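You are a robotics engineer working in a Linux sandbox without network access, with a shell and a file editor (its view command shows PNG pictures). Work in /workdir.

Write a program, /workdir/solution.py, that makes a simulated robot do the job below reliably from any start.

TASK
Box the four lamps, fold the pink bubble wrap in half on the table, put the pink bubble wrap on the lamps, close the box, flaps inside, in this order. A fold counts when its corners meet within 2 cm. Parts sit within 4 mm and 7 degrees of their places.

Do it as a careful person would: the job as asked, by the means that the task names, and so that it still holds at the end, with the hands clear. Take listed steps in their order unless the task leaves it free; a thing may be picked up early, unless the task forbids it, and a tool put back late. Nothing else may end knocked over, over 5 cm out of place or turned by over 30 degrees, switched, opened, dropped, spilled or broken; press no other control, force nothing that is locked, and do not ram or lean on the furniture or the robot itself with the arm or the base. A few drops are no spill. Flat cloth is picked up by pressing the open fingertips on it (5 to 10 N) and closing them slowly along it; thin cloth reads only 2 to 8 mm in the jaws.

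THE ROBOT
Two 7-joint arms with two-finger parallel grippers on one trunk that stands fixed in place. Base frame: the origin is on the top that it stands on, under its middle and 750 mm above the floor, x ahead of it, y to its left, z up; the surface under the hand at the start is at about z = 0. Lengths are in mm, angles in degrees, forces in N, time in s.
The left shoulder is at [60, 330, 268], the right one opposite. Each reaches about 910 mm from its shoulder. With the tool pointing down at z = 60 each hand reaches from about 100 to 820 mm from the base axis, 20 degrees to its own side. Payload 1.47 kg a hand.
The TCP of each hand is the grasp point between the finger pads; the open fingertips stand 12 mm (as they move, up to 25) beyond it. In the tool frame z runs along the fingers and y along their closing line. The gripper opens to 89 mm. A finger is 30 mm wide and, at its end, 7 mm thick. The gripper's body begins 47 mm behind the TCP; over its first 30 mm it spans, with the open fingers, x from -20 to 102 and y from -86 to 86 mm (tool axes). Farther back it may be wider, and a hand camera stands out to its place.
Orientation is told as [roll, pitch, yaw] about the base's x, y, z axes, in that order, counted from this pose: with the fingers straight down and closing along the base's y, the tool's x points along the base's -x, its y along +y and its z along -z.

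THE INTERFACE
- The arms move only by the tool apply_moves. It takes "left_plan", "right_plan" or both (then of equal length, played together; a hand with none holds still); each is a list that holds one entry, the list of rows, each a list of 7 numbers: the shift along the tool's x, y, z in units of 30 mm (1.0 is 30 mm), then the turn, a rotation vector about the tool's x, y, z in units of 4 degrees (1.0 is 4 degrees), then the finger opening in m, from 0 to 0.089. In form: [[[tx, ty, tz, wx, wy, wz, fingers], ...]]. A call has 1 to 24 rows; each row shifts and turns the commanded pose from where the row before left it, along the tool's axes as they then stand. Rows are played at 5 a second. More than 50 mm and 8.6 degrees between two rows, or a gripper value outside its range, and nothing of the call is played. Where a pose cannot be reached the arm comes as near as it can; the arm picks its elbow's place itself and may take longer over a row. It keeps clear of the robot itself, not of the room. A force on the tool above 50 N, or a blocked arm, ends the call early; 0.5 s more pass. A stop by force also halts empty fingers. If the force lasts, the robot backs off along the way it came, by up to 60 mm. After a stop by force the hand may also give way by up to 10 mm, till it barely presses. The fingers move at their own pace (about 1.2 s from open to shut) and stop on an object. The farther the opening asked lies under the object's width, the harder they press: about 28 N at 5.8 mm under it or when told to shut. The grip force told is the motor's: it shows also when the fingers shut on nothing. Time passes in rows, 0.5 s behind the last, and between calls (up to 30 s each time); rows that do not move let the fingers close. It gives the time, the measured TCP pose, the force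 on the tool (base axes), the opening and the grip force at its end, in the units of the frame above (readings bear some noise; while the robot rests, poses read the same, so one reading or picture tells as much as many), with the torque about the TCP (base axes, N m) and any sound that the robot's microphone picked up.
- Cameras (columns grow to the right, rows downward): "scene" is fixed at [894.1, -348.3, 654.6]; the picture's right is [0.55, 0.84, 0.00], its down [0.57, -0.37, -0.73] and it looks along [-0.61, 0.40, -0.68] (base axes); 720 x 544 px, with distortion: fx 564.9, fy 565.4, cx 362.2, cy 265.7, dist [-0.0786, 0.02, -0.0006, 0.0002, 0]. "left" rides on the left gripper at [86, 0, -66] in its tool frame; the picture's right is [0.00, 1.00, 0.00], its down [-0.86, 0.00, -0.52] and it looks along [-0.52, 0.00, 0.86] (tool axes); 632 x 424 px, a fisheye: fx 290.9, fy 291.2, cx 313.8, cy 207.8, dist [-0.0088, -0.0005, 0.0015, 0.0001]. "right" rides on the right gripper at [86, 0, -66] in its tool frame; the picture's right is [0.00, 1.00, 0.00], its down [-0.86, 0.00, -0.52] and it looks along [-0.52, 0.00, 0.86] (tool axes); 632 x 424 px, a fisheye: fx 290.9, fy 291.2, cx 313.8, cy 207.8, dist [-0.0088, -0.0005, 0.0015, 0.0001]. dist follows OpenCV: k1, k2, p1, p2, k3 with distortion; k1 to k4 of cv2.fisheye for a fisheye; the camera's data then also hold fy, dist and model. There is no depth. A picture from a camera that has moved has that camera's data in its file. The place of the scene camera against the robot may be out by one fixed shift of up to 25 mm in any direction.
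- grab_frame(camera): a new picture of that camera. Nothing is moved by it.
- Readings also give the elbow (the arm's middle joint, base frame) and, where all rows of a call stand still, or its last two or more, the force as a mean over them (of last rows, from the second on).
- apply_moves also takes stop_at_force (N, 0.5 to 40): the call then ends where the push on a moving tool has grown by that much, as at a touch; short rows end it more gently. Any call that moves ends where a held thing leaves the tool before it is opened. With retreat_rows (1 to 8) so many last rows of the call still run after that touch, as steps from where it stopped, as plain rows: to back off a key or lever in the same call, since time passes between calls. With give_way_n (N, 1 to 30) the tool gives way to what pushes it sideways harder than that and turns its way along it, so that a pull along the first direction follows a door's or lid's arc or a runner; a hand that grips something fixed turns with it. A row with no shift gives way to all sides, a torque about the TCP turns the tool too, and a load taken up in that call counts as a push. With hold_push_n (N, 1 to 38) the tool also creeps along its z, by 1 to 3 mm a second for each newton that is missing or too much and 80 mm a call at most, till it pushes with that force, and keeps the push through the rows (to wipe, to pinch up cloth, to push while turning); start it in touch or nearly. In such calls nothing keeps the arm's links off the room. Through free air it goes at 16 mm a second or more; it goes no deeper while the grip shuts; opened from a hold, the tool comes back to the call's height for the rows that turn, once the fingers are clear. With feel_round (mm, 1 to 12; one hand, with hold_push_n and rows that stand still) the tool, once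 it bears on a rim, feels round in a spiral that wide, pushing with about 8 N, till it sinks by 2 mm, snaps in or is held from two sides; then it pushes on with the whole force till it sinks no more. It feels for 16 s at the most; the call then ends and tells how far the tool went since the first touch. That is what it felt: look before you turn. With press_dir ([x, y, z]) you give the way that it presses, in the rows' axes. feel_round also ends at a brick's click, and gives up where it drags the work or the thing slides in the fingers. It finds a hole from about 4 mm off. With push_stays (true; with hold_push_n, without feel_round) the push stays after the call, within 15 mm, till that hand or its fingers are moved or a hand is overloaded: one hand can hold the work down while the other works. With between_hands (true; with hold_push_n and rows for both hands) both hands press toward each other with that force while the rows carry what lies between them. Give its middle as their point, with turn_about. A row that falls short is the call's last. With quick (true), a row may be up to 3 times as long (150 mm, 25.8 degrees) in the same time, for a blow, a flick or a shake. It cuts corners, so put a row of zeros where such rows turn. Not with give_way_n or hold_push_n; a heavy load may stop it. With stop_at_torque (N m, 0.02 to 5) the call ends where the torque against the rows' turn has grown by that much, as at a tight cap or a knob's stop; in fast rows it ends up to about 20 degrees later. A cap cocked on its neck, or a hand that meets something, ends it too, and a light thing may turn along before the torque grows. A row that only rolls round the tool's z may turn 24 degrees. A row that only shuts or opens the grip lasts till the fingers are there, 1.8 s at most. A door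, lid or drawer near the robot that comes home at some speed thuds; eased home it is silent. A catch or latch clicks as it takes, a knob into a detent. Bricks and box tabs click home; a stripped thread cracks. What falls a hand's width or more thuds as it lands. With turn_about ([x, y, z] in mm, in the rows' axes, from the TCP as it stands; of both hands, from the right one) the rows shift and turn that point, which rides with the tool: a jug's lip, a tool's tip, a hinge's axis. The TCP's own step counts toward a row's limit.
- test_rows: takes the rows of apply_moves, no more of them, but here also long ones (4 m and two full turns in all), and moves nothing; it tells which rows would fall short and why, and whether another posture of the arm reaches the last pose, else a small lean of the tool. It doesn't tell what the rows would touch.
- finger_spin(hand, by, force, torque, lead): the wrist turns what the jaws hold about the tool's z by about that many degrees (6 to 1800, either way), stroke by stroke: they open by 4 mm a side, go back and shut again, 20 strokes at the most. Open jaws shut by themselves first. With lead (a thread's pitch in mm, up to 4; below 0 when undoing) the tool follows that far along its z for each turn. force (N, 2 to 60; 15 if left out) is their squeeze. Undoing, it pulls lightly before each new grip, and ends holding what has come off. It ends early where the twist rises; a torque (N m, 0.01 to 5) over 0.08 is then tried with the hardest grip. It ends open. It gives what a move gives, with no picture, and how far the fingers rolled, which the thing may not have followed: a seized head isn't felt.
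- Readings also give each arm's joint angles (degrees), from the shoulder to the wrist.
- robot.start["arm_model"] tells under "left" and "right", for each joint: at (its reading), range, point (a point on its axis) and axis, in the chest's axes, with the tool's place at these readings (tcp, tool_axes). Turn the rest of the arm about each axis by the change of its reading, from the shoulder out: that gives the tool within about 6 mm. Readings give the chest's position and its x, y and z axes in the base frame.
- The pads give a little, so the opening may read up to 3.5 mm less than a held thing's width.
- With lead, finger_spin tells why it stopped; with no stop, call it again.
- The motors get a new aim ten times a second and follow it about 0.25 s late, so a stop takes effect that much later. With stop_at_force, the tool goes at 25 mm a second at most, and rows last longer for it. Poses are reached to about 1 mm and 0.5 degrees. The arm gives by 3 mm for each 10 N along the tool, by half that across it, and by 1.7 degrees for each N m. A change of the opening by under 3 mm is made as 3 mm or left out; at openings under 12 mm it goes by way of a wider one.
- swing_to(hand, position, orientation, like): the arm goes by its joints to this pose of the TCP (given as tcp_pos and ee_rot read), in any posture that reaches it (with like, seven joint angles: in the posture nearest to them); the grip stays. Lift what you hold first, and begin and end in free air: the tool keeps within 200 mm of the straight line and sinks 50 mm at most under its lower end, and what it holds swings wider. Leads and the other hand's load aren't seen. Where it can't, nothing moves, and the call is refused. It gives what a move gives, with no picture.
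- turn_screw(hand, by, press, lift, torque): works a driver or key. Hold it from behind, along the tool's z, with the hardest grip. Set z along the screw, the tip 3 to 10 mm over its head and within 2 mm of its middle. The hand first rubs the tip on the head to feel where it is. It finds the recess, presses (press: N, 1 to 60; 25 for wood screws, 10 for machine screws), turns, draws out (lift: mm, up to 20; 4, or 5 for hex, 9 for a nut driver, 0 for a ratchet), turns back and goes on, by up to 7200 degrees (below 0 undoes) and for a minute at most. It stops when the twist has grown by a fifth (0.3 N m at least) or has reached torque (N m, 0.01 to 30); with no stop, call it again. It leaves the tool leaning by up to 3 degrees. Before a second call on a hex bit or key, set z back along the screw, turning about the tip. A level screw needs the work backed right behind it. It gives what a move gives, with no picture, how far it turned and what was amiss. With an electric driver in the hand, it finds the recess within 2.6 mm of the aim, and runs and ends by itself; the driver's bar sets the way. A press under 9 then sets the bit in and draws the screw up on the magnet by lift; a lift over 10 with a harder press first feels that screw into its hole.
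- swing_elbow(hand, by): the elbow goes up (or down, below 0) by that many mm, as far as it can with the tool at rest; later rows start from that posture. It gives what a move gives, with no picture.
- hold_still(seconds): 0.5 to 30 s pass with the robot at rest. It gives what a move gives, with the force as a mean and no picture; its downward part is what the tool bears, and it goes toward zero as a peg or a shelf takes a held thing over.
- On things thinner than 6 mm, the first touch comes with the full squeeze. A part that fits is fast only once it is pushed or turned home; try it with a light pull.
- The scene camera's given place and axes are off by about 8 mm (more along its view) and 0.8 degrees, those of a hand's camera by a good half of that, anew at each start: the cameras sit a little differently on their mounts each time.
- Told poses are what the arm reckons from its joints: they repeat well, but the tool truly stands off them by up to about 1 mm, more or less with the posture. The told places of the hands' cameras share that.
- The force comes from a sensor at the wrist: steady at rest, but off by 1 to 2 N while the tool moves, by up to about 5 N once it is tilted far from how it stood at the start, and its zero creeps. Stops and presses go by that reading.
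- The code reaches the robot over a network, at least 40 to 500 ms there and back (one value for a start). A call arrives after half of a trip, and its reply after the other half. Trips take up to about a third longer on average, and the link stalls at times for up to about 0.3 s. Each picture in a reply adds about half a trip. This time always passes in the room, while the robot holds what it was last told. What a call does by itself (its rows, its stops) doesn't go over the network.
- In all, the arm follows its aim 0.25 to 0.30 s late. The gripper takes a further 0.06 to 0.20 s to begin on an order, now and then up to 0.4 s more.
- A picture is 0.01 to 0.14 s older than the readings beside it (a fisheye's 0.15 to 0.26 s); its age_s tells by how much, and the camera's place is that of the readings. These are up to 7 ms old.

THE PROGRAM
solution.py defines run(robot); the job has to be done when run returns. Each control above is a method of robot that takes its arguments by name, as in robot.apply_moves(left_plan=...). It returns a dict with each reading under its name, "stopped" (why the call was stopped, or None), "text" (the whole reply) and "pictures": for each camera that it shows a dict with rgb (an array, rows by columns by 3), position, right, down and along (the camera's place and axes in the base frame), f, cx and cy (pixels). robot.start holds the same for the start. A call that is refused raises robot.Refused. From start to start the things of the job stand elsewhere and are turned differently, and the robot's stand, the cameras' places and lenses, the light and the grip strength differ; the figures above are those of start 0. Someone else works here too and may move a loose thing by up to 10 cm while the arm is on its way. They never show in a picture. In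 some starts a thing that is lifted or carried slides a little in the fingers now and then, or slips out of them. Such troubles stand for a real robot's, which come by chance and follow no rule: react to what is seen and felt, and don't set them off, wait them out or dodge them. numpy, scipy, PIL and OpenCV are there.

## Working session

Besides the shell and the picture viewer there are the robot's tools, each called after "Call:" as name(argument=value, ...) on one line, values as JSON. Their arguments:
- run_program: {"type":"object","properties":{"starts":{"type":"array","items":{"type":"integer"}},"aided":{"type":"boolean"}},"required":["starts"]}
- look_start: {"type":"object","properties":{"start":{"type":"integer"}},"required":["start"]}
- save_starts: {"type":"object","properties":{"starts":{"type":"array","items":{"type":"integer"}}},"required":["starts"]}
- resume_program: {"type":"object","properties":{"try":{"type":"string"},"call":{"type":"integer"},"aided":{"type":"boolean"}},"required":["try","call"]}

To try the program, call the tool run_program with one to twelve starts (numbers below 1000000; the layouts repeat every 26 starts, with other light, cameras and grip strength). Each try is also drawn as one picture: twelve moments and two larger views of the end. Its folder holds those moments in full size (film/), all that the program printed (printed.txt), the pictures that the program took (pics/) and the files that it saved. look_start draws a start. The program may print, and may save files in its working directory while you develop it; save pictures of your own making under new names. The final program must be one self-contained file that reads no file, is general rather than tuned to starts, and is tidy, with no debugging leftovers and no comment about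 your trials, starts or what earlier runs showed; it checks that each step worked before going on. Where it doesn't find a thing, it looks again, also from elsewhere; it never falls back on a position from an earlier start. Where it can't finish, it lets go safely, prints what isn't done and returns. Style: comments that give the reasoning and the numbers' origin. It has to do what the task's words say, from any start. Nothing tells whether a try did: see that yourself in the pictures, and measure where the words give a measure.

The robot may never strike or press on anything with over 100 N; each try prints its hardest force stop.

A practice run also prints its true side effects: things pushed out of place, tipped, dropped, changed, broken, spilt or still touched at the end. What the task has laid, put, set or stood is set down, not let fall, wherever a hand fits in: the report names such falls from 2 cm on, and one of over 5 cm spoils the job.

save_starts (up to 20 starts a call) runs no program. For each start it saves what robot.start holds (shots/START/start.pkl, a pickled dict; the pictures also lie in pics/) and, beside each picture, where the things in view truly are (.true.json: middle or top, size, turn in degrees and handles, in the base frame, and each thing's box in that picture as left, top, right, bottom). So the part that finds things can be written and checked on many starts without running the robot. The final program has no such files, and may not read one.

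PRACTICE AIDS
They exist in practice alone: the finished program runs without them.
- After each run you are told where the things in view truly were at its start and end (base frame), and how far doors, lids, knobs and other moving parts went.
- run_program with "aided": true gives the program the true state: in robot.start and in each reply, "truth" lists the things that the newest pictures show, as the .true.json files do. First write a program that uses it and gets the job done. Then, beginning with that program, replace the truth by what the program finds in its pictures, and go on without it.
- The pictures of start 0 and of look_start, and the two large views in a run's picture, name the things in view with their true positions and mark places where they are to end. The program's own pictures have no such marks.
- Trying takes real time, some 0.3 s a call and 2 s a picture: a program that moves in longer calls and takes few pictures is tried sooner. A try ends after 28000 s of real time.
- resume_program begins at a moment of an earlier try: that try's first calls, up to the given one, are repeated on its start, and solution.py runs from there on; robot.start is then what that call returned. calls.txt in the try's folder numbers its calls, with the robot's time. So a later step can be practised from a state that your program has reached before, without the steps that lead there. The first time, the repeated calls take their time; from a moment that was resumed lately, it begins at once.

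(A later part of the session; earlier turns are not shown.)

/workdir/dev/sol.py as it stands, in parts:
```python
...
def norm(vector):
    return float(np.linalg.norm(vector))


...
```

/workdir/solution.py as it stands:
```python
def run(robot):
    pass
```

Call:
resume_program(try="074_start1304", call=218)

```text
start 1304: the program ran to its end; ended at 402 s after 0 calls; force stops 0; side effects: none; picture: runs/079_start1304/film.png
truly, at the start (base frame, mm): mailer box middle [282.0, -86.0, 30.0], turned -22.0 degrees; long wrapped lamp middle [284.0, 358.0, 21.0], turned -83.0 degrees; short wrapped lamp middle [318.0, 277.0, 21.0], turned -91.0 degrees; long wrapped lamp middle [310.0, 210.0, 21.0], turned -88.0 degrees; long wrapped lamp middle [323.0, 114.0, 21.0], turned -65.0 degrees; pink bubble wrap middle [540.0, 215.0, 2.0], its own corners [[458.0, 370.0, 2.0], [458.0, 60.0, 3.0], [623.0, 60.0, 2.0], [623.0, 370.0, 2.0]], 100% lying open; table top [350.0, 150.0, 0.0], turned -90.0 degrees; lamps top [282.0, -86.0, 45.0], turned -22.0 degrees; mailer box right flap middle [407.0, -133.0, 76.0], turned to 152.1 degrees (shut 0.0, open 180.0); mailer box lid middle [349.0, 81.0, 60.0], turned to 180.9 degrees (shut 0.0, open 180.0); mailer box tuck flap middle [383.0, 168.0, 74.0], turned to 68.0 degrees (shut 90.0, open 0.0); mailer box left flap middle [156.0, -33.0, 58.0], turned to 180.1 degrees (shut 0.0, open 180.0); white weighing tray middle [295.0, 458.0, 13.0], turned -90.0 degrees; green pass sticker middle [350.0, 558.0, 1.0], turned -70.0 degrees; green pass sticker middle [300.0, 555.0, 1.0], turned -80.0 degrees; sticker sheet middle [300.0, 555.0, 0.0], turned -86.0 degrees
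truly, at the end (base frame, mm): mailer box middle [479.0, 13.0, 30.0], turned 0.0 degrees; long wrapped lamp middle [550.0, 13.0, 24.0], turned 2.0 degrees; short wrapped lamp middle [460.0, 8.0, 24.0], turned -3.0 degrees; long wrapped lamp middle [508.0, 12.0, 24.0], turned -1.0 degrees; long wrapped lamp middle [407.0, 16.0, 24.0], turned 4.0 degrees; pink bubble wrap middle [539.0, 371.0, 16.0], its own corners [[459.0, 308.0, 2.0], [452.0, 300.0, 4.0], [617.0, 299.0, 6.0], [624.0, 304.0, 2.0]], 48% lying open; lamps top [479.0, 13.0, 45.0], turned 0.0 degrees; mailer box tuck flap middle [477.0, 286.0, 54.0], turned to 67.9 degrees (shut 90.0, open 0.0); mailer box lid middle [478.0, 192.0, 50.0], turned to 187.1 degrees (shut 0.0, open 180.0); blue bin middle [399.0, -432.0, 65.0], turned -96.0 degrees; marker pen middle [460.0, 570.0, 9.0], turned -70.0 degrees; white weighing tray middle [295.0, 458.0, 13.0], turned -90.0 degrees; large bubble wrap sheet middle [411.0, -434.0, 24.0], its own corners [[285.0, -323.0, 43.0], [256.0, -514.0, 37.0], [549.0, -544.0, 39.0], [559.0, -352.0, 39.0]], 89% lying open; green pass sticker middle [350.0, 558.0, 1.0], turned -70.0 degrees; small bubble wrap sheet middle [417.0, -434.0, 15.0], its own corners [[281.0, -335.0, 15.0], [265.0, -506.0, 15.0], [553.0, -534.0, 14.0], [570.0, -362.0, 15.0]], 100% lying open; small bubble wrap sheet middle [407.0, -432.0, 10.0], its own corners [[272.0, -331.0, 10.0], [254.0, -502.0, 10.0], [542.0, -533.0, 10.0], [560.0, -362.0, 10.0]], 100% lying open
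truly, parts that move: mailer box right flap turns from 0 (shut) to 180 (open) degrees: 152.1 at the start, 152.1 to 152.5 on the way, 152.5 at the end; mailer box lid turns from 0 (shut) to 180 (open) degrees: 180.9 at the start, 180.9 to 187.1 on the way, 187.1 at the end; mailer box tuck flap turns from 90 (shut) to 0 (open) degrees: 68 at the start, 67.9 to 68 on the way, 67.9 at the end; mailer box left flap turns from 0 (shut) to 180 (open) degrees: 180.1 at the start, 180.1 to 180.6 on the way, 180.6 at the end; parcel scale tare button slides from 0 (shut) to 2 (open) mm: -0 at the start, -0 to -0 on the way, -0 at the end; print key slides from 0 (shut) to 3 (open) mm: -0 at the start, -0 to -0 on the way, -0 at the end
```

Call:
resume_program(try="074_start1305", call=234)

```text
start 1305: the program ran to its end; ended at 357 s after 0 calls; force stops 0; side effects: none; picture: runs/080_start1305/film.png
truly, at the start (base frame, mm): mailer box middle [246.0, -240.0, 30.0], turned -73.0 degrees; long wrapped lamp middle [273.0, 157.0, 21.0], turned -92.0 degrees; short wrapped lamp middle [307.0, 85.0, 21.0], turned -92.0 degrees; long wrapped lamp middle [315.0, 11.0, 21.0], turned -91.0 degrees; long wrapped lamp middle [236.0, -65.0, 21.0], turned -85.0 degrees; pink bubble wrap middle [540.0, 15.0, 2.0], its own corners [[458.0, 170.0, 2.0], [457.0, -140.0, 3.0], [622.0, -140.0, 2.0], [623.0, 170.0, 2.0]], 100% lying open; table top [350.0, -50.0, 0.0], turned -90.0 degrees; lamps top [246.0, -240.0, 45.0], turned -73.0 degrees; mailer box lid middle [418.0, -187.0, 61.0], turned to 180.4 degrees (shut 0.0, open 180.0); mailer box tuck flap middle [507.0, -160.0, 75.0], turned to 68.0 degrees (shut 90.0, open 0.0); mailer box right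 flap middle [287.0, -366.0, 76.0], turned to 152.0 degrees (shut 0.0, open 180.0); white weighing tray middle [295.0, 258.0, 13.0], turned -90.0 degrees; mailer box left flap middle [208.0, -108.0, 58.0], turned to 180.1 degrees (shut 0.0, open 180.0); marker pen middle [460.0, 370.0, 9.0], turned -70.0 degrees; green pass sticker middle [350.0, 358.0, 1.0], turned -70.0 degrees; green pass sticker middle [300.0, 355.0, 1.0], turned -80.0 degrees
truly, at the end (base frame, mm): mailer box middle [480.0, -184.0, 30.0], turned 0.0 degrees; long wrapped lamp middle [552.0, -184.0, 24.0], turned 1.0 degrees; short wrapped lamp middle [462.0, -185.0, 24.0], turned -2.0 degrees; long wrapped lamp middle [509.0, -185.0, 24.0], turned -3.0 degrees; long wrapped lamp middle [408.0, -180.0, 24.0], turned 4.0 degrees; pink bubble wrap middle [536.0, 178.0, 17.0], its own corners [[457.0, 116.0, 2.0], [447.0, 109.0, 4.0], [612.0, 105.0, 6.0], [621.0, 108.0, 2.0]], 49% lying open; lamps top [480.0, -184.0, 45.0], turned 0.0 degrees; mailer box tuck flap middle [481.0, 90.0, 63.0], turned to 67.9 degrees (shut 90.0, open 0.0); mailer box lid middle [481.0, -4.0, 55.0], turned to 184.1 degrees (shut 0.0, open 180.0); marker pen middle [460.0, 370.0, 9.0], turned -70.0 degrees; white weighing tray middle [295.0, 258.0, 13.0], turned -90.0 degrees; blue bin middle [399.0, -632.0, 65.0], turned -96.0 degrees; green pass sticker middle [350.0, 358.0, 1.0], turned -70.0 degrees; green pass sticker middle [300.0, 355.0, 1.0], turned -80.0 degrees; sticker sheet middle [300.0, 355.0, 0.0], turned -86.0 degrees; large bubble wrap sheet middle [411.0, -634.0, 24.0], its own corners [[285.0, -523.0, 43.0], [255.0, -714.0, 37.0], [549.0, -744.0, 39.0], [559.0, -552.0, 39.0]], 89% lying open
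truly, parts that move: mailer box lid turns from 0 (shut) to 180 (open) degrees: 180.4 at the start, 180.4 to 184.1 on the way, 184.1 at the end; mailer box tuck flap turns from 90 (shut) to 0 (open) degrees: 68 at the start, 67.9 to 68 on the way, 67.9 at the end; mailer box right flap turns from 0 (shut) to 180 (open) degrees: 152 at the start, 152 to 152.4 on the way, 152.4 at the end; mailer box left flap turns from 0 (shut) to 180 (open) degrees: 180.1 at the start, 180.1 to 180.5 on the way, 180.5 at the end; parcel scale tare button slides from 0 (shut) to 2 (open) mm: -0 at the start, -0 to -0 on the way, -0 at the end; print key slides from 0 (shut) to 3 (open) mm: -0 at the start, -0 to -0 on the way, -0 at the end
```

Call:
resume_program(try="074_start1306", call=229)

```text
start 1306: the program ran to its end; ended at 425 s after 0 calls; force stops 0; side effects: none; picture: runs/081_start1306/film.png
truly, at the start (base frame, mm): mailer box middle [287.0, -130.0, 30.0], turned -87.0 degrees; long wrapped lamp middle [317.0, 308.0, 21.0], turned -89.0 degrees; short wrapped lamp middle [278.0, 231.0, 21.0], turned -91.0 degrees; long wrapped lamp middle [316.0, 160.0, 21.0], turned -85.0 degrees; long wrapped lamp middle [346.0, 66.0, 21.0], turned -69.0 degrees; pink bubble wrap middle [540.0, 165.0, 2.0], its own corners [[458.0, 320.0, 2.0], [458.0, 10.0, 3.0], [622.0, 10.0, 2.0], [623.0, 320.0, 2.0]], 100% lying open; table top [350.0, 100.0, 0.0], turned -90.0 degrees; lamps top [287.0, -130.0, 45.0], turned -87.0 degrees; mailer box tuck flap middle [560.0, -116.0, 74.0], turned to 68.0 degrees (shut 90.0, open 0.0); mailer box lid middle [467.0, -121.0, 60.0], turned to 180.9 degrees (shut 0.0, open 180.0); marker pen middle [460.0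, 520.0, 9.0], turned -70.0 degrees; green pass sticker middle [350.0, 508.0, 1.0], turned -70.0 degrees; packing card middle [580.0, 570.0, 1.0], turned -2.0 degrees; white weighing tray middle [295.0, 408.0, 13.0], turned -90.0 degrees; green pass sticker middle [300.0, 505.0, 1.0], turned -80.0 degrees; sticker sheet middle [300.0, 505.0, 0.0], turned -86.0 degrees
truly, at the end (base frame, mm): mailer box middle [482.0, -35.0, 30.0], turned 0.0 degrees; long wrapped lamp middle [553.0, -35.0, 24.0], turned 2.0 degrees; short wrapped lamp middle [462.0, -39.0, 24.0], turned -4.0 degrees; long wrapped lamp middle [510.0, -36.0, 24.0], turned -1.0 degrees; long wrapped lamp middle [410.0, -31.0, 24.0], turned 3.0 degrees; pink bubble wrap middle [538.0, 330.0, 16.0], its own corners [[454.0, 264.0, 2.0], [452.0, 264.0, 7.0], [617.0, 268.0, 7.0], [619.0, 252.0, 2.0]], 47% lying open; lamps top [482.0, -35.0, 45.0], turned 0.0 degrees; mailer box tuck flap middle [482.0, 239.0, 58.0], turned to 67.9 degrees (shut 90.0, open 0.0); mailer box lid middle [482.0, 144.0, 53.0], turned to 185.7 degrees (shut 0.0, open 180.0); blue bin middle [399.0, -482.0, 65.0], turned -96.0 degrees; marker pen middle [460.0, 520.0, 9.0], turned -70.0 degrees; white weighing tray middle [295.0, 408.0, 13.0], turned -90.0 degrees; large bubble wrap sheet middle [411.0, -484.0, 24.0], its own corners [[285.0, -373.0, 43.0], [256.0, -564.0, 37.0], [549.0, -594.0, 39.0], [559.0, -402.0, 39.0]], 89% lying open; green pass sticker middle [350.0, 508.0, 1.0], turned -70.0 degrees; small bubble wrap sheet middle [417.0, -484.0, 15.0], its own corners [[281.0, -385.0, 15.0], [265.0, -556.0, 15.0], [553.0, -584.0, 14.0], [570.0, -412.0, 15.0]], 100% lying open; small bubble wrap sheet middle [407.0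, -482.0, 10.0], its own corners [[272.0, -381.0, 10.0], [254.0, -552.0, 10.0], [542.0, -583.0, 10.0], [560.0, -412.0, 10.0]], 100% lying open
truly, parts that move: mailer box tuck flap turns from 90 (shut) to 0 (open) degrees: 68 at the start, 67.9 to 68 on the way, 67.9 at the end; mailer box lid turns from 0 (shut) to 180 (open) degrees: 180.9 at the start, 180.9 to 185.7 on the way, 185.7 at the end; parcel scale tare button slides from 0 (shut) to 2 (open) mm: -0 at the start, -0 to -0 on the way, -0 at the end; mailer box right flap turns from 0 (shut) to 180 (open) degrees: 152.1 at the start, 152.1 to 152.5 on the way, 152.5 at the end; mailer box left flap turns from 0 (shut) to 180 (open) degrees: 180.1 at the start, 180.1 to 180.6 on the way, 180.6 at the end; print key slides from 0 (shut) to 3 (open) mm: -0 at the start, -0 to -0 on the way, -0 at the end
```

Call:
resume_program(try="074_start1307", call=232)

```text
start 1307: the program ran to its end; ended at 363 s after 0 calls; force stops 0; side effects: none; picture: runs/082_start1307/film.png
truly, at the start (base frame, mm): mailer box middle [328.0, -61.0, 30.0], turned -14.0 degrees; long wrapped lamp middle [340.0, 361.0, 21.0], turned -89.0 degrees; short wrapped lamp middle [361.0, 277.0, 21.0], turned -94.0 degrees; long wrapped lamp middle [310.0, 210.0, 21.0], turned -88.0 degrees; long wrapped lamp middle [216.0, 98.0, 21.0], turned 87.0 degrees; pink bubble wrap middle [540.0, 215.0, 2.0], its own corners [[458.0, 370.0, 2.0], [458.0, 60.0, 3.0], [622.0, 60.0, 2.0], [622.0, 370.0, 2.0]], 100% lying open; table top [350.0, 150.0, 0.0], turned -90.0 degrees; lamps top [328.0, -61.0, 45.0], turned -14.0 degrees; mailer box right flap middle [458.0, -91.0, 76.0], turned to 152.1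 degrees (shut 0.0, open 180.0); mailer box lid middle [372.0, 113.0, 60.0], turned to 180.9 degrees (shut 0.0, open 180.0); mailer box tuck flap middle [394.0, 204.0, 74.0], turned to 68.0 degrees (shut 90.0, open 0.0); marker pen middle [460.0, 570.0, 9.0], turned -70.0 degrees; green pass sticker middle [350.0, 559.0, 1.0], turned -70.0 degrees; white weighing tray middle [295.0, 458.0, 13.0], turned -90.0 degrees; packing card middle [580.0, 620.0, 1.0], turned -2.0 degrees; mailer box left flap middle [196.0, -26.0, 58.0], turned to 180.1 degrees (shut 0.0, open 180.0)
truly, at the end (base frame, mm): mailer box middle [480.0, 19.0, 30.0], turned 0.0 degrees; long wrapped lamp middle [551.0, 17.0, 24.0], turned 2.0 degrees; short wrapped lamp middle [462.0, 15.0, 24.0], turned -3.0 degrees; long wrapped lamp middle [508.0, 17.0, 24.0], turned -1.0 degrees; long wrapped lamp middle [409.0, 22.0, 24.0], turned -178.0 degrees; pink bubble wrap middle [536.0, 385.0, 16.0], its own corners [[455.0, 321.0, 2.0], [442.0, 325.0, 7.0], [606.0, 312.0, 7.0], [619.0, 308.0, 2.0]], 49% lying open; lamps top [480.0, 19.0, 45.0], turned 0.0 degrees; mailer box tuck flap middle [479.0, 293.0, 62.0], turned to 67.9 degrees (shut 90.0, open 0.0); mailer box lid middle [480.0, 199.0, 55.0], turned to 184.4 degrees (shut 0.0, open 180.0); blue bin middle [400.0, -432.0, 65.0], turned -96.0 degrees; marker pen middle [460.0, 570.0, 9.0], turned -70.0 degrees; white weighing tray middle [295.0, 458.0, 13.0], turned -90.0 degrees; green pass sticker middle [350.0, 559.0, 1.0], turned -70.0 degrees; large bubble wrap sheet middle [411.0, -434.0, 24.0], its own corners [[285.0, -323.0, 43.0], [256.0, -514.0, 37.0], [549.0, -544.0, 39.0], [559.0, -352.0, 39.0]], 89% lying open; small bubble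 wrap sheet middle [417.0, -434.0, 15.0], its own corners [[281.0, -335.0, 15.0], [265.0, -506.0, 15.0], [553.0, -533.0, 14.0], [570.0, -362.0, 15.0]], 100% lying open; small bubble wrap sheet middle [407.0, -432.0, 10.0], its own corners [[272.0, -331.0, 10.0], [254.0, -502.0, 10.0], [542.0, -533.0, 10.0], [560.0, -362.0, 10.0]], 100% lying open
truly, parts that move: mailer box right flap turns from 0 (shut) to 180 (open) degrees: 152.1 at the start, 152.1 to 152.5 on the way, 152.5 at the end; mailer box lid turns from 0 (shut) to 180 (open) degrees: 180.9 at the start, 180.9 to 184.4 on the way, 184.4 at the end; mailer box tuck flap turns from 90 (shut) to 0 (open) degrees: 68 at the start, 67.9 to 68 on the way, 67.9 at the end; mailer box left flap turns from 0 (shut) to 180 (open) degrees: 180.1 at the start, 180.1 to 180.6 on the way, 180.6 at the end; parcel scale tare button slides from 0 (shut) to 2 (open) mm: -0 at the start, -0 to -0 on the way, -0 at the end; print key slides from 0 (shut) to 3 (open) mm: -0 at the start, -0 to -0 on the way, -0 at the end
```

Call:
resume_program(try="074_start1308", call=217)

```text
start 1308: the program ran to its end; ended at 330 s after 0 calls; force stops 0; side effects: none; picture: runs/083_start1308/film.png
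truly, at the start (base frame, mm): mailer box middle [388.0, -192.0, 30.0], turned -71.0 degrees; long wrapped lamp middle [364.0, 251.0, 21.0], turned -92.0 degrees; short wrapped lamp middle [319.0, 177.0, 21.0], turned -95.0 degrees; long wrapped lamp middle [295.0, 109.0, 21.0], turned -90.0 degrees; long wrapped lamp middle [304.0, 4.0, 21.0], turned -85.0 degrees; pink bubble wrap middle [540.0, 115.0, 2.0], its own corners [[458.0, 270.0, 2.0], [458.0, -40.0, 3.0], [622.0, -40.0, 2.0], [622.0, 270.0, 2.0]], 100% lying open; table top [350.0, 50.0, 0.0], turned -90.0 degrees; lamps top [388.0, -192.0, 45.0], turned -71.0 degrees; mailer box lid middle [558.0, -134.0, 60.0], turned to 180.9 degrees (shut 0.0, open 180.0); mailer box left flap middle [346.0, -61.0, 58.0], turned to 180.1 degrees (shut 0.0, open 180.0); mailer box tuck flap middle [647.0, -103.0, 74.0], turned to 68.0 degrees (shut 90.0, open 0.0); mailer box right flap middle [433.0, -317.0, 76.0], turned to 152.1 degrees (shut 0.0, open 180.0); white weighing tray middle [295.0, 358.0, 13.0], turned -90.0 degrees; green pass sticker middle [350.0, 459.0, 1.0], turned -70.0 degrees; marker pen middle [460.0, 470.0, 9.0], turned -70.0 degrees; green pass sticker middle [300.0, 455.0, 1.0], turned -80.0 degrees
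truly, at the end (base frame, mm): mailer box middle [480.0, -81.0, 30.0], turned 0.0 degrees; long wrapped lamp middle [551.0, -81.0, 24.0], turned 1.0 degrees; short wrapped lamp middle [460.0, -81.0, 24.0], turned -4.0 degrees; long wrapped lamp middle [508.0, -80.0, 24.0], turned -1.0 degrees; long wrapped lamp middle [409.0, -81.0, 24.0], turned 3.0 degrees; pink bubble wrap middle [535.0, 283.0, 16.0], its own corners [[455.0, 221.0, 2.0], [441.0, 221.0, 7.0], [605.0, 206.0, 6.0], [619.0, 208.0, 2.0]], 49% lying open; lamps top [480.0, -81.0, 45.0], turned 0.0 degrees; mailer box tuck flap middle [480.0, 193.0, 61.0], turned to 67.9 degrees (shut 90.0, open 0.0); mailer box lid middle [481.0, 99.0, 54.0], turned to 184.7 degrees (shut 0.0, open 180.0); blue bin middle [400.0, -532.0, 65.0], turned -96.0 degrees; marker pen middle [460.0, 470.0, 9.0], turned -70.0 degrees; white weighing tray middle [295.0, 358.0, 13.0], turned -90.0 degrees; green pass sticker middle [350.0, 459.0, 1.0], turned -70.0 degrees; large bubble wrap sheet middle [411.0, -534.0, 24.0], its own corners [[285.0, -423.0, 43.0], [256.0, -614.0, 37.0], [549.0, -644.0, 39.0], [559.0, -452.0, 39.0]], 89% lying open; small bubble wrap sheet middle [417.0, -534.0, 15.0], its own corners [[281.0, -435.0, 15.0], [265.0, -606.0, 15.0], [553.0, -633.0, 14.0], [570.0, -462.0, 15.0]], 100% lying open; small bubble wrap sheet middle [407.0, -532.0, 10.0], its own corners [[272.0, -431.0, 10.0], [254.0, -602.0, 10.0], [542.0, -633.0, 10.0], [560.0, -462.0, 10.0]], 100% lying open
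truly, parts that move: mailer box lid turns from 0 (shut) to 180 (open) degrees: 180.9 at the start, 180.9 to 184.7 on the way, 184.7 at the end; mailer box left flap turns from 0 (shut) to 180 (open) degrees: 180.1 at the start, 180.1 to 180.5 on the way, 180.5 at the end; mailer box tuck flap turns from 90 (shut) to 0 (open) degrees: 68 at the start, 67.9 to 68 on the way, 67.9 at the end; mailer box right flap turns from 0 (shut) to 180 (open) degrees: 152.1 at the start, 152.1 to 152.4 on the way, 152.4 at the end; parcel scale tare button slides from 0 (shut) to 2 (open) mm: -0 at the start, -0 to -0 on the way, -0 at the end; print key slides from 0 (shut) to 3 (open) mm: -0 at the start, -0 to -0 on the way, -0 at the end
```

Call:
resume_program(try="074_start1309", call=236)

```text
start 1309: the program ran to its end; ended at 357 s after 0 calls; force stops 0; side effects: none; picture: runs/084_start1309/film.png
truly, at the start (base frame, mm): mailer box middle [296.0, -216.0, 30.0], turned -95.0 degrees; long wrapped lamp middle [280.0, 202.0, 21.0], turned -91.0 degrees; short wrapped lamp middle [310.0, 130.0, 21.0], turned -88.0 degrees; long wrapped lamp middle [307.0, 63.0, 21.0], turned -88.0 degrees; long wrapped lamp middle [345.0, -4.0, 21.0], turned -88.0 degrees; pink bubble wrap middle [540.0, 65.0, 2.0], its own corners [[458.0, 220.0, 2.0], [458.0, -90.0, 3.0], [622.0, -90.0, 2.0], [622.0, 220.0, 2.0]], 100% lying open; table top [350.0, 0.0, 0.0], turned -90.0 degrees; lamps top [296.0, -216.0, 45.0], turned -95.0 degrees; mailer box left flap middle [311.0, -80.0, 58.0], turned to 180.1 degrees (shut 0.0, open 180.0); mailer box lid middle [475.0, -233.0, 60.0], turned to 180.9 degrees (shut 0.0, open 180.0); mailer box tuck flap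 middle [568.0, -241.0, 74.0], turned to 68.0 degrees (shut 90.0, open 0.0); white weighing tray middle [295.0, 308.0, 13.0], turned -90.0 degrees; mailer box right flap middle [286.0, -349.0, 76.0], turned to 152.1 degrees (shut 0.0, open 180.0); green pass sticker middle [350.0, 409.0, 1.0], turned -70.0 degrees; green pass sticker middle [300.0, 405.0, 1.0], turned -80.0 degrees; sticker sheet middle [300.0, 405.0, 0.0], turned -86.0 degrees
truly, at the end (base frame, mm): mailer box middle [481.0, -133.0, 30.0], turned 0.0 degrees; long wrapped lamp middle [553.0, -133.0, 24.0], turned 0.0 degrees; short wrapped lamp middle [462.0, -136.0, 24.0], turned -3.0 degrees; long wrapped lamp middle [509.0, -135.0, 24.0], turned -3.0 degrees; long wrapped lamp middle [409.0, -129.0, 24.0], turned 3.0 degrees; pink bubble wrap middle [537.0, 222.0, 17.0], its own corners [[458.0, 163.0, 2.0], [447.0, 150.0, 2.0], [612.0, 147.0, 3.0], [623.0, 157.0, 2.0]], 49% lying open; table top [350.0, 0.0, 0.0], turned -90.0 degrees; lamps top [481.0, -133.0, 45.0], turned 0.0 degrees; mailer box tuck flap middle [482.0, 140.0, 56.0], turned to 67.9 degrees (shut 90.0, open 0.0); mailer box lid middle [482.0, 46.0, 51.0], turned to 186.5 degrees (shut 0.0, open 180.0); blue bin middle [400.0, -582.0, 65.0], turned -96.0 degrees; marker pen middle [460.0, 420.0, 9.0], turned -70.0 degrees; white weighing tray middle [295.0, 308.0, 13.0], turned -90.0 degrees; green pass sticker middle [350.0, 409.0, 1.0], turned -70.0 degrees; large bubble wrap sheet middle [411.0, -584.0, 24.0], its own corners [[285.0, -473.0, 43.0], [256.0, -664.0, 37.0], [549.0, -694.0, 39.0], [559.0, -502.0, 39.0]], 89% lying open; small bubble wrap sheet middle [417.0, -584.0, 15.0], its own corners [[281.0, -485.0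, 15.0], [265.0, -656.0, 15.0], [553.0, -683.0, 14.0], [570.0, -512.0, 15.0]], 100% lying open
truly, parts that move: mailer box left flap turns from 0 (shut) to 180 (open) degrees: 180.1 at the start, 180.1 to 180.5 on the way, 180.5 at the end; mailer box lid turns from 0 (shut) to 180 (open) degrees: 180.9 at the start, 180.9 to 186.5 on the way, 186.5 at the end; mailer box tuck flap turns from 90 (shut) to 0 (open) degrees: 68 at the start, 67.9 to 68 on the way, 67.9 at the end; mailer box right flap turns from 0 (shut) to 180 (open) degrees: 152.1 at the start, 152.1 to 152.4 on the way, 152.4 at the end; parcel scale tare button slides from 0 (shut) to 2 (open) mm: -0 at the start, -0 to -0 on the way, -0 at the end; print key slides from 0 (shut) to 3 (open) mm: -0 at the start, -0 to -0 on the way, -0 at the end
```

Call:
resume_program(try="074_start1310", call=219)

```text
start 1310: the program ran to its end; ended at 377 s after 0 calls; force stops 0; side effects: none; picture: runs/085_start1310/film.png
truly, at the start (base frame, mm): mailer box middle [408.0, -187.0, 30.0], turned -18.0 degrees; long wrapped lamp middle [303.0, 254.0, 21.0], turned -94.0 degrees; short wrapped lamp middle [342.0, 181.0, 21.0], turned -93.0 degrees; long wrapped lamp middle [296.0, 109.0, 21.0], turned -88.0 degrees; long wrapped lamp middle [345.0, 22.0, 21.0], turned -93.0 degrees; pink bubble wrap middle [540.0, 115.0, 2.0], its own corners [[458.0, 270.0, 2.0], [458.0, -40.0, 3.0], [622.0, -40.0, 2.0], [623.0, 270.0, 2.0]], 100% lying open; table top [350.0, 50.0, 0.0], turned -90.0 degrees; lamps top [408.0, -187.0, 45.0], turned -18.0 degrees; mailer box tuck flap middle [494.0, 73.0, 74.0], turned to 68.0 degrees (shut 90.0, open 0.0); mailer box left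 flap middle [279.0, -141.0, 58.0], turned to 180.1 degrees (shut 0.0, open 180.0); mailer box lid middle [465.0, -16.0, 60.0], turned to 180.9 degrees (shut 0.0, open 180.0); mailer box right flap middle [535.0, -227.0, 76.0], turned to 152.1 degrees (shut 0.0, open 180.0); white weighing tray middle [295.0, 358.0, 13.0], turned -90.0 degrees; green pass sticker middle [350.0, 458.0, 1.0], turned -70.0 degrees; marker pen middle [460.0, 470.0, 9.0], turned -70.0 degrees; green pass sticker middle [300.0, 455.0, 1.0], turned -80.0 degrees
truly, at the end (base frame, mm): mailer box middle [481.0, -88.0, 30.0], turned 0.0 degrees; long wrapped lamp middle [552.0, -91.0, 24.0], turned 1.0 degrees; short wrapped lamp middle [461.0, -91.0, 24.0], turned -4.0 degrees; long wrapped lamp middle [509.0, -90.0, 24.0], turned -3.0 degrees; long wrapped lamp middle [409.0, -85.0, 24.0], turned 4.0 degrees; pink bubble wrap middle [538.0, 271.0, 16.0], its own corners [[460.0, 205.0, 2.0], [456.0, 194.0, 3.0], [621.0, 204.0, 6.0], [625.0, 207.0, 2.0]], 48% lying open; lamps top [481.0, -88.0, 45.0], turned 0.0 degrees; mailer box tuck flap middle [481.0, 186.0, 59.0], turned to 67.9 degrees (shut 90.0, open 0.0); mailer box lid middle [481.0, 91.0, 53.0], turned to 185.6 degrees (shut 0.0, open 180.0); blue bin middle [399.0, -532.0, 65.0], turned -96.0 degrees; marker pen middle [460.0, 470.0, 9.0], turned -70.0 degrees; white weighing tray middle [295.0, 358.0, 13.0], turned -90.0 degrees; large bubble wrap sheet middle [411.0, -534.0, 24.0], its own corners [[285.0, -423.0, 43.0], [255.0, -614.0, 37.0], [549.0, -644.0, 39.0], [559.0, -452.0, 39.0]], 89% lying open; green pass sticker middle [350.0, 458.0, 1.0], turned -70.0 degrees; small bubble wrap sheet middle [417.0, -534.0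, 15.0], its own corners [[281.0, -435.0, 15.0], [265.0, -606.0, 15.0], [553.0, -634.0, 14.0], [570.0, -462.0, 15.0]], 100% lying open; small bubble wrap sheet middle [407.0, -532.0, 10.0], its own corners [[272.0, -431.0, 10.0], [254.0, -602.0, 10.0], [542.0, -633.0, 10.0], [560.0, -462.0, 10.0]], 100% lying open
truly, parts that move: mailer box tuck flap turns from 90 (shut) to 0 (open) degrees: 68 at the start, 67.9 to 68 on the way, 67.9 at the end; mailer box left flap turns from 0 (shut) to 180 (open) degrees: 180.1 at the start, 180.1 to 180.6 on the way, 180.6 at the end; mailer box lid turns from 0 (shut) to 180 (open) degrees: 180.9 at the start, 180.9 to 185.6 on the way, 185.6 at the end; mailer box right flap turns from 0 (shut) to 180 (open) degrees: 152.1 at the start, 152.1 to 152.5 on the way, 152.5 at the end; parcel scale tare button slides from 0 (shut) to 2 (open) mm: -0 at the start, -0 to -0 on the way, -0 at the end; print key slides from 0 (shut) to 3 (open) mm: -0 at the start, -0 to -0 on the way, -0 at the end
```

Call:
resume_program(try="074_start1311", call=233)

```text
start 1311: the program ran to its end; ended at 410 s after 0 calls; force stops 0; side effects: none; picture: runs/086_start1311/film.png
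truly, at the start (base frame, mm): mailer box middle [307.0, -281.0, 30.0], turned -55.0 degrees; long wrapped lamp middle [321.0, 154.0, 21.0], turned -93.0 degrees; short wrapped lamp middle [274.0, 78.0, 21.0], turned -90.0 degrees; long wrapped lamp middle [296.0, 14.0, 21.0], turned -86.0 degrees; long wrapped lamp middle [272.0, -72.0, 21.0], turned -90.0 degrees; pink bubble wrap middle [540.0, 15.0, 2.0], its own corners [[458.0, 170.0, 2.0], [457.0, -140.0, 3.0], [622.0, -140.0, 2.0], [623.0, 170.0, 2.0]], 100% lying open; table top [350.0, -50.0, 0.0], turned -90.0 degrees; lamps top [307.0, -281.0, 45.0], turned -55.0 degrees; mailer box lid middle [455.0, -179.0, 60.0], turned to 180.9 degrees (shut 0.0, open 180.0); mailer box right flap middle [384.0, -389.0, 76.0], turned to 152.1 degrees (shut 0.0, open 180.0); mailer box tuck flap middle [532.0, -126.0, 74.0], turned to 68.0 degrees (shut 90.0, open 0.0); mailer box left flap middle [231.0, -167.0, 58.0], turned to 180.1 degrees (shut 0.0, open 180.0); white weighing tray middle [295.0, 258.0, 13.0], turned -90.0 degrees; marker pen middle [460.0, 370.0, 9.0], turned -70.0 degrees; green pass sticker middle [350.0, 358.0, 1.0], turned -70.0 degrees; green pass sticker middle [300.0, 355.0, 1.0], turned -80.0 degrees
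truly, at the end (base frame, mm): mailer box middle [481.0, -180.0, 30.0], turned 0.0 degrees; long wrapped lamp middle [553.0, -181.0, 24.0], turned -1.0 degrees; short wrapped lamp middle [463.0, -180.0, 24.0], turned -3.0 degrees; long wrapped lamp middle [510.0, -179.0, 24.0], turned -4.0 degrees; long wrapped lamp middle [409.0, -175.0, 24.0], turned 4.0 degrees; pink bubble wrap middle [537.0, 188.0, 16.0], its own corners [[457.0, 122.0, 2.0], [444.0, 126.0, 7.0], [608.0, 116.0, 7.0], [622.0, 112.0, 2.0]], 49% lying open; lamps top [481.0, -180.0, 45.0], turned 0.0 degrees; mailer box tuck flap middle [481.0, 94.0, 62.0], turned to 67.9 degrees (shut 90.0, open 0.0); mailer box lid middle [482.0, 0.0, 55.0], turned to 184.4 degrees (shut 0.0, open 180.0); marker pen middle [460.0, 370.0, 9.0], turned -70.0 degrees; white weighing tray middle [295.0, 258.0, 13.0], turned -90.0 degrees; green pass sticker middle [350.0, 358.0, 1.0], turned -70.0 degrees; blue bin middle [399.0, -632.0, 65.0], turned -96.0 degrees; green pass sticker middle [300.0, 355.0, 1.0], turned -80.0 degrees; sticker sheet middle [300.0, 355.0, 0.0], turned -86.0 degrees; packing card middle [580.0, 420.0, 1.0], turned -2.0 degrees
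truly, parts that move: mailer box lid turns from 0 (shut) to 180 (open) degrees: 180.9 at the start, 180.9 to 184.4 on the way, 184.4 at the end; mailer box right flap turns from 0 (shut) to 180 (open) degrees: 152.1 at the start, 152.1 to 152.5 on the way, 152.5 at the end; mailer box tuck flap turns from 90 (shut) to 0 (open) degrees: 68 at the start, 67.9 to 68 on the way, 67.9 at the end; mailer box left flap turns from 0 (shut) to 180 (open) degrees: 180.1 at the start, 180.1 to 180.6 on the way, 180.6 at the end; parcel scale tare button slides from 0 (shut) to 2 (open) mm: -0 at the start, -0 to -0 on the way, -0 at the end; print key slides from 0 (shut) to 3 (open) mm: -0 at the start, -0 to -0 on the way, -0 at the end
```

```bash
cd /workdir; cp dev/final_074.py solution.py; md5sum solution.py
```

```text
8c2ab3d9df9426b559f94f4008857cd4  solution.py
```

```bash
cd /workdir; python3 - <<'EOF'
import numpy as np
C={1300:[[459,215,2],[447,209,5],[612,201,4],[624,209,2]],
1301:[[461,115,2],[450,109,5],[615,111,7],[626,112,2]],
1302:[[456,218,2],[450,219,7],[615,220,7],[621,209,2]],
1303:[[458,214,2],[458,210,6],[623,218,7],[623,207,2]],
1304:[[459,308,2],[452,300,4],[617,299,6],[624,304,2]],
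1305:[[457,116,2],[447,109,4],[612,105,6],[621,108,2]],
1306:[[454,264,2],[452,264,7],[617,268,7],[619,252,2]],
1307:[[455,321,2],[442,325,7],[606,312,7],[619,308,2]],
1308:[[455,221,2],[441,221,7],[605,206,6],[619,208,2]],
1309:[[458,163,2],[447,150,2],[612,147,3],[623,157,2]],
1310:[[460,205,2],[456,194,3],[621,204,6],[625,207,2]],
1311:[[457,122,2],[444,126,7],[608,116,7],[622,112,2]]}
for k,c in C.items():
    c=np.array(c,float); print(k, round(np.linalg.norm(c[0]-c[1]),1), round(np.linalg.norm(c[2]-c[3]),1), 'du',c[1,0]-c[0,0],'dv',c[1,1]-c[0,1],c[2,1]-c[3,1])
EOF
```

```text
1300 13.7 14.6 du -12.0 dv -6.0 -8.0
1301 12.9 12.1 du -11.0 dv -6.0 -1.0
1302 7.9 13.5 du -6.0 dv 1.0 11.0
1303 5.7 12.1 du 0.0 dv -4.0 11.0
1304 10.8 9.5 du -7.0 dv -8.0 -5.0
1305 12.4 10.3 du -10.0 dv -7.0 -3.0
1306 5.4 16.9 du -2.0 dv 0.0 16.0
1307 14.5 14.5 du -13.0 dv 4.0 4.0
1308 14.9 14.7 du -14.0 dv 0.0 -2.0
1309 17.0 14.9 du -11.0 dv -13.0 -10.0
1310 11.7 6.4 du -4.0 dv -11.0 -3.0
1311 14.5 15.4 du -13.0 dv 4.0 4.0
```

Call:
run_program(starts=[500018,500019,500020,500021,500022,500023,500024,500025,500026,500027,500028,500029])

```text
start 500018: the program ran to its end; ended at 561 s after 289 calls; force stops 0; side effects: none; picture: runs/087_start500018/film.png
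truly, at the start (base frame, mm): mailer box middle [466.0, -271.0, 30.0], turned 76.0 degrees; long wrapped lamp middle [325.0, 148.0, 21.0], turned -92.0 degrees; short wrapped lamp middle [341.0, 75.0, 21.0], turned -95.0 degrees; long wrapped lamp middle [318.0, 11.0, 21.0], turned -89.0 degrees; long wrapped lamp middle [225.0, -91.0, 21.0], turned -67.0 degrees; pink bubble wrap middle [540.0, 15.0, 2.0], its own corners [[458.0, 170.0, 2.0], [457.0, -140.0, 3.0], [622.0, -140.0, 2.0], [623.0, 170.0, 2.0]], 100% lying open; table top [350.0, -50.0, 0.0], turned -90.0 degrees; lamps top [466.0, -271.0, 45.0], turned 76.0 degrees; mailer box lid middle [292.0, -226.0, 60.0], turned to 180.9 degrees (shut 0.0, open 180.0); mailer box right flap middle [497.0, -142.0, 76.0], turned to 152.1 degrees (shut 0.0, open 180.0); mailer box left flap middle [430.0, -403.0, 58.0], turned to 180.1 degrees (shut 0.0, open 180.0); mailer box tuck flap middle [201.0, -204.0, 74.0], turned to 68.0 degrees (shut 90.0, open 0.0); white weighing tray middle [295.0, 258.0, 13.0], turned -90.0 degrees; marker pen middle [460.0, 370.0, 9.0], turned -70.0 degrees; green pass sticker middle [350.0, 358.0, 1.0], turned -70.0 degrees; green pass sticker middle [300.0, 355.0, 1.0], turned -80.0 degrees
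truly, at the end (base frame, mm): mailer box middle [479.0, -179.0, 30.0], turned -1.0 degrees; long wrapped lamp middle [551.0, -181.0, 24.0], turned -1.0 degrees; short wrapped lamp middle [461.0, -180.0, 24.0], turned -4.0 degrees; long wrapped lamp middle [508.0, -180.0, 24.0], turned -4.0 degrees; long wrapped lamp middle [407.0, -175.0, 24.0], turned 3.0 degrees; pink bubble wrap middle [483.0, -181.0, 49.0], its own corners [[406.0, -247.0, 40.0], [402.0, -259.0, 43.0], [566.0, -243.0, 50.0], [571.0, -251.0, 45.0]], 51% lying open; table top [350.0, -50.0, 0.0], turned -90.0 degrees; lamps top [479.0, -179.0, 45.0], turned -1.0 degrees; mailer box left flap middle [416.0, -176.0, 59.0], turned to 1.0 degrees (shut 0.0, open 180.0); mailer box lid middle [479.0, -177.0, 62.0], turned to 0.5 degrees (shut 0.0, open 180.0); mailer box right flap middle [542.0, -178.0, 59.0], turned to 1.0 degrees (shut 0.0, open 180.0); parcel scale tare button middle [238.0, 491.0, 19.0], slid to -0.0 (shut 0.0, open 2.0); parcel scale middle [345.0, 565.0, 9.0], turned -90.0 degrees; green pass sticker middle [250.0, 351.0, 1.0], turned -90.0 degrees; green pass sticker middle [300.0, 355.0, 1.0], turned -80.0 degrees; sticker sheet middle [300.0, 355.0, 0.0], turned -86.0 degrees
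truly, parts that move: mailer box lid turns from 0 (shut) to 180 (open) degrees: 180.9 at the start, 0.2 to 185.6 on the way, 0.5 at the end; mailer box right flap turns from 0 (shut) to 180 (open) degrees: 152.1 at the start, -0 to 152.7 on the way, 1 at the end; mailer box left flap turns from 0 (shut) to 180 (open) degrees: 180.1 at the start, -0 to 180.7 on the way, 1 at the end; mailer box tuck flap turns from 90 (shut) to 0 (open) degrees: 68 at the start, 4 to 87.8 on the way, 87.7 at the end; parcel scale tare button slides from 0 (shut) to 2 (open) mm: -0 at the start, -0 to -0 on the way, -0 at the end
Done.

start 500019: the program ran to its end; ended at 582 s after 306 calls; force stops 0; side effects: none; picture: runs/087_start500019/film.png
truly, at the start (base frame, mm): mailer box middle [439.0, -202.0, 30.0], turned -78.0 degrees; long wrapped lamp middle [245.0, 262.0, 21.0], turned -91.0 degrees; short wrapped lamp middle [244.0, 183.0, 21.0], turned -99.0 degrees; long wrapped lamp middle [261.0, 111.0, 21.0], turned 89.0 degrees; long wrapped lamp middle [225.0, 13.0, 21.0], turned -62.0 degrees; pink bubble wrap middle [540.0, 115.0, 2.0], its own corners [[458.0, 270.0, 2.0], [458.0, -40.0, 3.0], [622.0, -40.0, 2.0], [623.0, 270.0, 2.0]], 100% lying open; table top [350.0, 50.0, 0.0], turned -90.0 degrees; lamps top [439.0, -202.0, 45.0], turned -78.0 degrees; mailer box left flap middle [412.0, -67.0, 58.0], turned to 180.1 degrees (shut 0.0, open 180.0); mailer box lid middle [615.0, -163.0, 60.0], turned to 180.9 degrees (shut 0.0, open 180.0); mailer box right flap middle [470.0, -331.0, 76.0], turned to 152.1 degrees (shut 0.0, open 180.0); white weighing tray middle [295.0, 358.0, 13.0], turned -90.0 degrees; mailer box tuck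 flap middle [706.0, -143.0, 74.0], turned to 68.0 degrees (shut 90.0, open 0.0); green pass sticker middle [350.0, 458.0, 1.0], turned -70.0 degrees; marker pen middle [460.0, 470.0, 9.0], turned -70.0 degrees; green pass sticker middle [300.0, 455.0, 1.0], turned -80.0 degrees
truly, at the end (base frame, mm): mailer box middle [481.0, -78.0, 30.0], turned -1.0 degrees; long wrapped lamp middle [552.0, -79.0, 24.0], turned 1.0 degrees; short wrapped lamp middle [461.0, -79.0, 24.0], turned -5.0 degrees; long wrapped lamp middle [509.0, -80.0, 24.0], turned 177.0 degrees; long wrapped lamp middle [409.0, -73.0, 24.0], turned 2.0 degrees; pink bubble wrap middle [485.0, -79.0, 49.0], its own corners [[404.0, -144.0, 41.0], [406.0, -157.0, 44.0], [570.0, -141.0, 49.0], [569.0, -151.0, 44.0]], 49% lying open; table top [350.0, 50.0, 0.0], turned -90.0 degrees; lamps top [481.0, -78.0, 45.0], turned -1.0 degrees; mailer box left flap middle [418.0, -74.0, 59.0], turned to 1.0 degrees (shut 0.0, open 180.0); mailer box lid middle [481.0, -76.0, 62.0], turned to 0.5 degrees (shut 0.0, open 180.0); mailer box right flap middle [544.0, -76.0, 59.0], turned to 1.0 degrees (shut 0.0, open 180.0); parcel scale tare button middle [238.0, 591.0, 19.0], slid to -0.0 (shut 0.0, open 2.0); parcel scale middle [345.0, 665.0, 9.0], turned -90.0 degrees; green pass sticker middle [250.0, 451.0, 1.0], turned -90.0 degrees; green pass sticker middle [300.0, 455.0, 1.0], turned -80.0 degrees; sticker sheet middle [300.0, 455.0, 0.0], turned -86.0 degrees
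truly, parts that move: mailer box left flap turns from 0 (shut) to 180 (open) degrees: 180.1 at the start, -0 to 180.6 on the way, 1 at the end; mailer box lid turns from 0 (shut) to 180 (open) degrees: 180.9 at the start, 0.4 to 187.8 on the way, 0.5 at the end; mailer box right flap turns from 0 (shut) to 180 (open) degrees: 152.1 at the start, -0 to 152.6 on the way, 1 at the end; mailer box tuck flap turns from 90 (shut) to 0 (open) degrees: 68 at the start, 8.7 to 87.6 on the way, 87.6 at the end; parcel scale tare button slides from 0 (shut) to 2 (open) mm: -0 at the start, -0 to -0 on the way, -0 at the end
Done.

start 500020: the program ran to its end; ended at 539 s after 306 calls; force stops 0; side effects: none; picture: runs/087_start500020/film.png
truly, at the start (base frame, mm): mailer box middle [317.0, -157.0, 30.0], turned -15.0 degrees; long wrapped lamp middle [218.0, 254.0, 21.0], turned -88.0 degrees; short wrapped lamp middle [310.0, 180.0, 21.0], turned -88.0 degrees; long wrapped lamp middle [331.0, 112.0, 21.0], turned -95.0 degrees; long wrapped lamp middle [286.0, 28.0, 21.0], turned -86.0 degrees; pink bubble wrap middle [540.0, 115.0, 2.0], its own corners [[458.0, 270.0, 2.0], [458.0, -40.0, 3.0], [622.0, -40.0, 2.0], [623.0, 270.0, 2.0]], 100% lying open; lamps top [317.0, -157.0, 45.0], turned -15.0 degrees; mailer box tuck flap middle [385.0, 107.0, 74.0], turned to 68.0 degrees (shut 90.0, open 0.0); mailer box right flap middle [446.0, -189.0, 76.0], turned to 152.1 degrees (shut 0.0, open 180.0); white weighing tray middle [295.0, 358.0, 13.0], turned -90.0 degrees; mailer box lid middle [362.0, 17.0, 60.0], turned to 180.9 degrees (shut 0.0, open 180.0); mailer box left flap middle [185.0, -121.0, 58.0], turned to 180.1 degrees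 (shut 0.0, open 180.0); green pass sticker middle [350.0, 458.0, 1.0], turned -70.0 degrees; green pass sticker middle [300.0, 455.0, 1.0], turned -80.0 degrees; sticker sheet middle [300.0, 455.0, 0.0], turned -86.0 degrees; marker pen middle [460.0, 470.0, 9.0], turned -70.0 degrees
truly, at the end (base frame, mm): mailer box middle [481.0, -73.0, 30.0], turned -1.0 degrees; long wrapped lamp middle [552.0, -75.0, 24.0], turned -1.0 degrees; short wrapped lamp middle [463.0, -75.0, 24.0], turned -3.0 degrees; long wrapped lamp middle [509.0, -76.0, 24.0], turned -4.0 degrees; long wrapped lamp middle [409.0, -68.0, 24.0], turned 2.0 degrees; pink bubble wrap middle [483.0, -71.0, 49.0], its own corners [[405.0, -137.0, 41.0], [403.0, -150.0, 44.0], [567.0, -133.0, 50.0], [570.0, -142.0, 45.0]], 50% lying open; table top [350.0, 50.0, 0.0], turned -90.0 degrees; lamps top [481.0, -73.0, 45.0], turned -1.0 degrees; mailer box left flap middle [418.0, -70.0, 59.0], turned to 1.0 degrees (shut 0.0, open 180.0); mailer box lid middle [481.0, -71.0, 62.0], turned to 0.1 degrees (shut 0.0, open 180.0); mailer box right flap middle [543.0, -72.0, 59.0], turned to 1.0 degrees (shut 0.0, open 180.0); parcel scale tare button middle [238.0, 591.0, 19.0], slid to -0.0 (shut 0.0, open 2.0); parcel scale middle [345.0, 665.0, 9.0], turned -90.0 degrees; green pass sticker middle [250.0, 451.0, 1.0], turned -90.0 degrees; green pass sticker middle [300.0, 455.0, 1.0], turned -80.0 degrees; sticker sheet middle [300.0, 455.0, 0.0], turned -86.0 degrees
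truly, parts that move: mailer box tuck flap turns from 90 (shut) to 0 (open) degrees: 68 at the start, 22.5 to 87.2 on the way, 87.2 at the end; mailer box right flap turns from 0 (shut) to 180 (open) degrees: 152.1 at the start, -0 to 152.7 on the way, 1 at the end; mailer box lid turns from 0 (shut) to 180 (open) degrees: 180.9 at the start, 0.1 to 186.5 on the way, 0.1 at the end; mailer box left flap turns from 0 (shut) to 180 (open) degrees: 180.1 at the start, -0 to 180.6 on the way, 1 at the end; parcel scale tare button slides from 0 (shut) to 2 (open) mm: -0 at the start, -0 to -0 on the way, -0 at the end
Done.

start 500021: the program ran to its end; ended at 523 s after 288 calls; force stops 0; side effects: none; picture: runs/087_start500021/film.png
truly, at the start (base frame, mm): mailer box middle [344.0, -232.0, 30.0], turned -17.0 degrees; long wrapped lamp middle [304.0, 208.0, 21.0], turned -90.0 degrees; short wrapped lamp middle [327.0, 140.0, 21.0], turned -89.0 degrees; long wrapped lamp middle [338.0, 63.0, 21.0], turned -87.0 degrees; long wrapped lamp middle [220.0, -49.0, 21.0], turned -73.0 degrees; pink bubble wrap middle [540.0, 65.0, 2.0], its own corners [[458.0, 220.0, 2.0], [458.0, -90.0, 3.0], [622.0, -90.0, 2.0], [622.0, 220.0, 2.0]], 100% lying open; table top [350.0, 0.0, 0.0], turned -90.0 degrees; lamps top [344.0, -232.0, 45.0], turned -17.0 degrees; mailer box lid middle [398.0, -61.0, 60.0], turned to 180.9 degrees (shut 0.0, open 180.0); mailer box right flap middle [471.0, -270.0, 76.0], turned to 152.1 degrees (shut 0.0, open 180.0); mailer box tuck flap middle [425.0, 29.0, 74.0], turned to 68.0 degrees (shut 90.0, open 0.0); mailer box left flap middle [214.0, -189.0, 58.0], turned to 180.1 degrees (shut 0.0, open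 180.0); marker pen middle [460.0, 420.0, 9.0], turned -70.0 degrees; white weighing tray middle [295.0, 308.0, 13.0], turned -90.0 degrees; green pass sticker middle [350.0, 409.0, 1.0], turned -70.0 degrees; green pass sticker middle [300.0, 405.0, 1.0], turned -80.0 degrees
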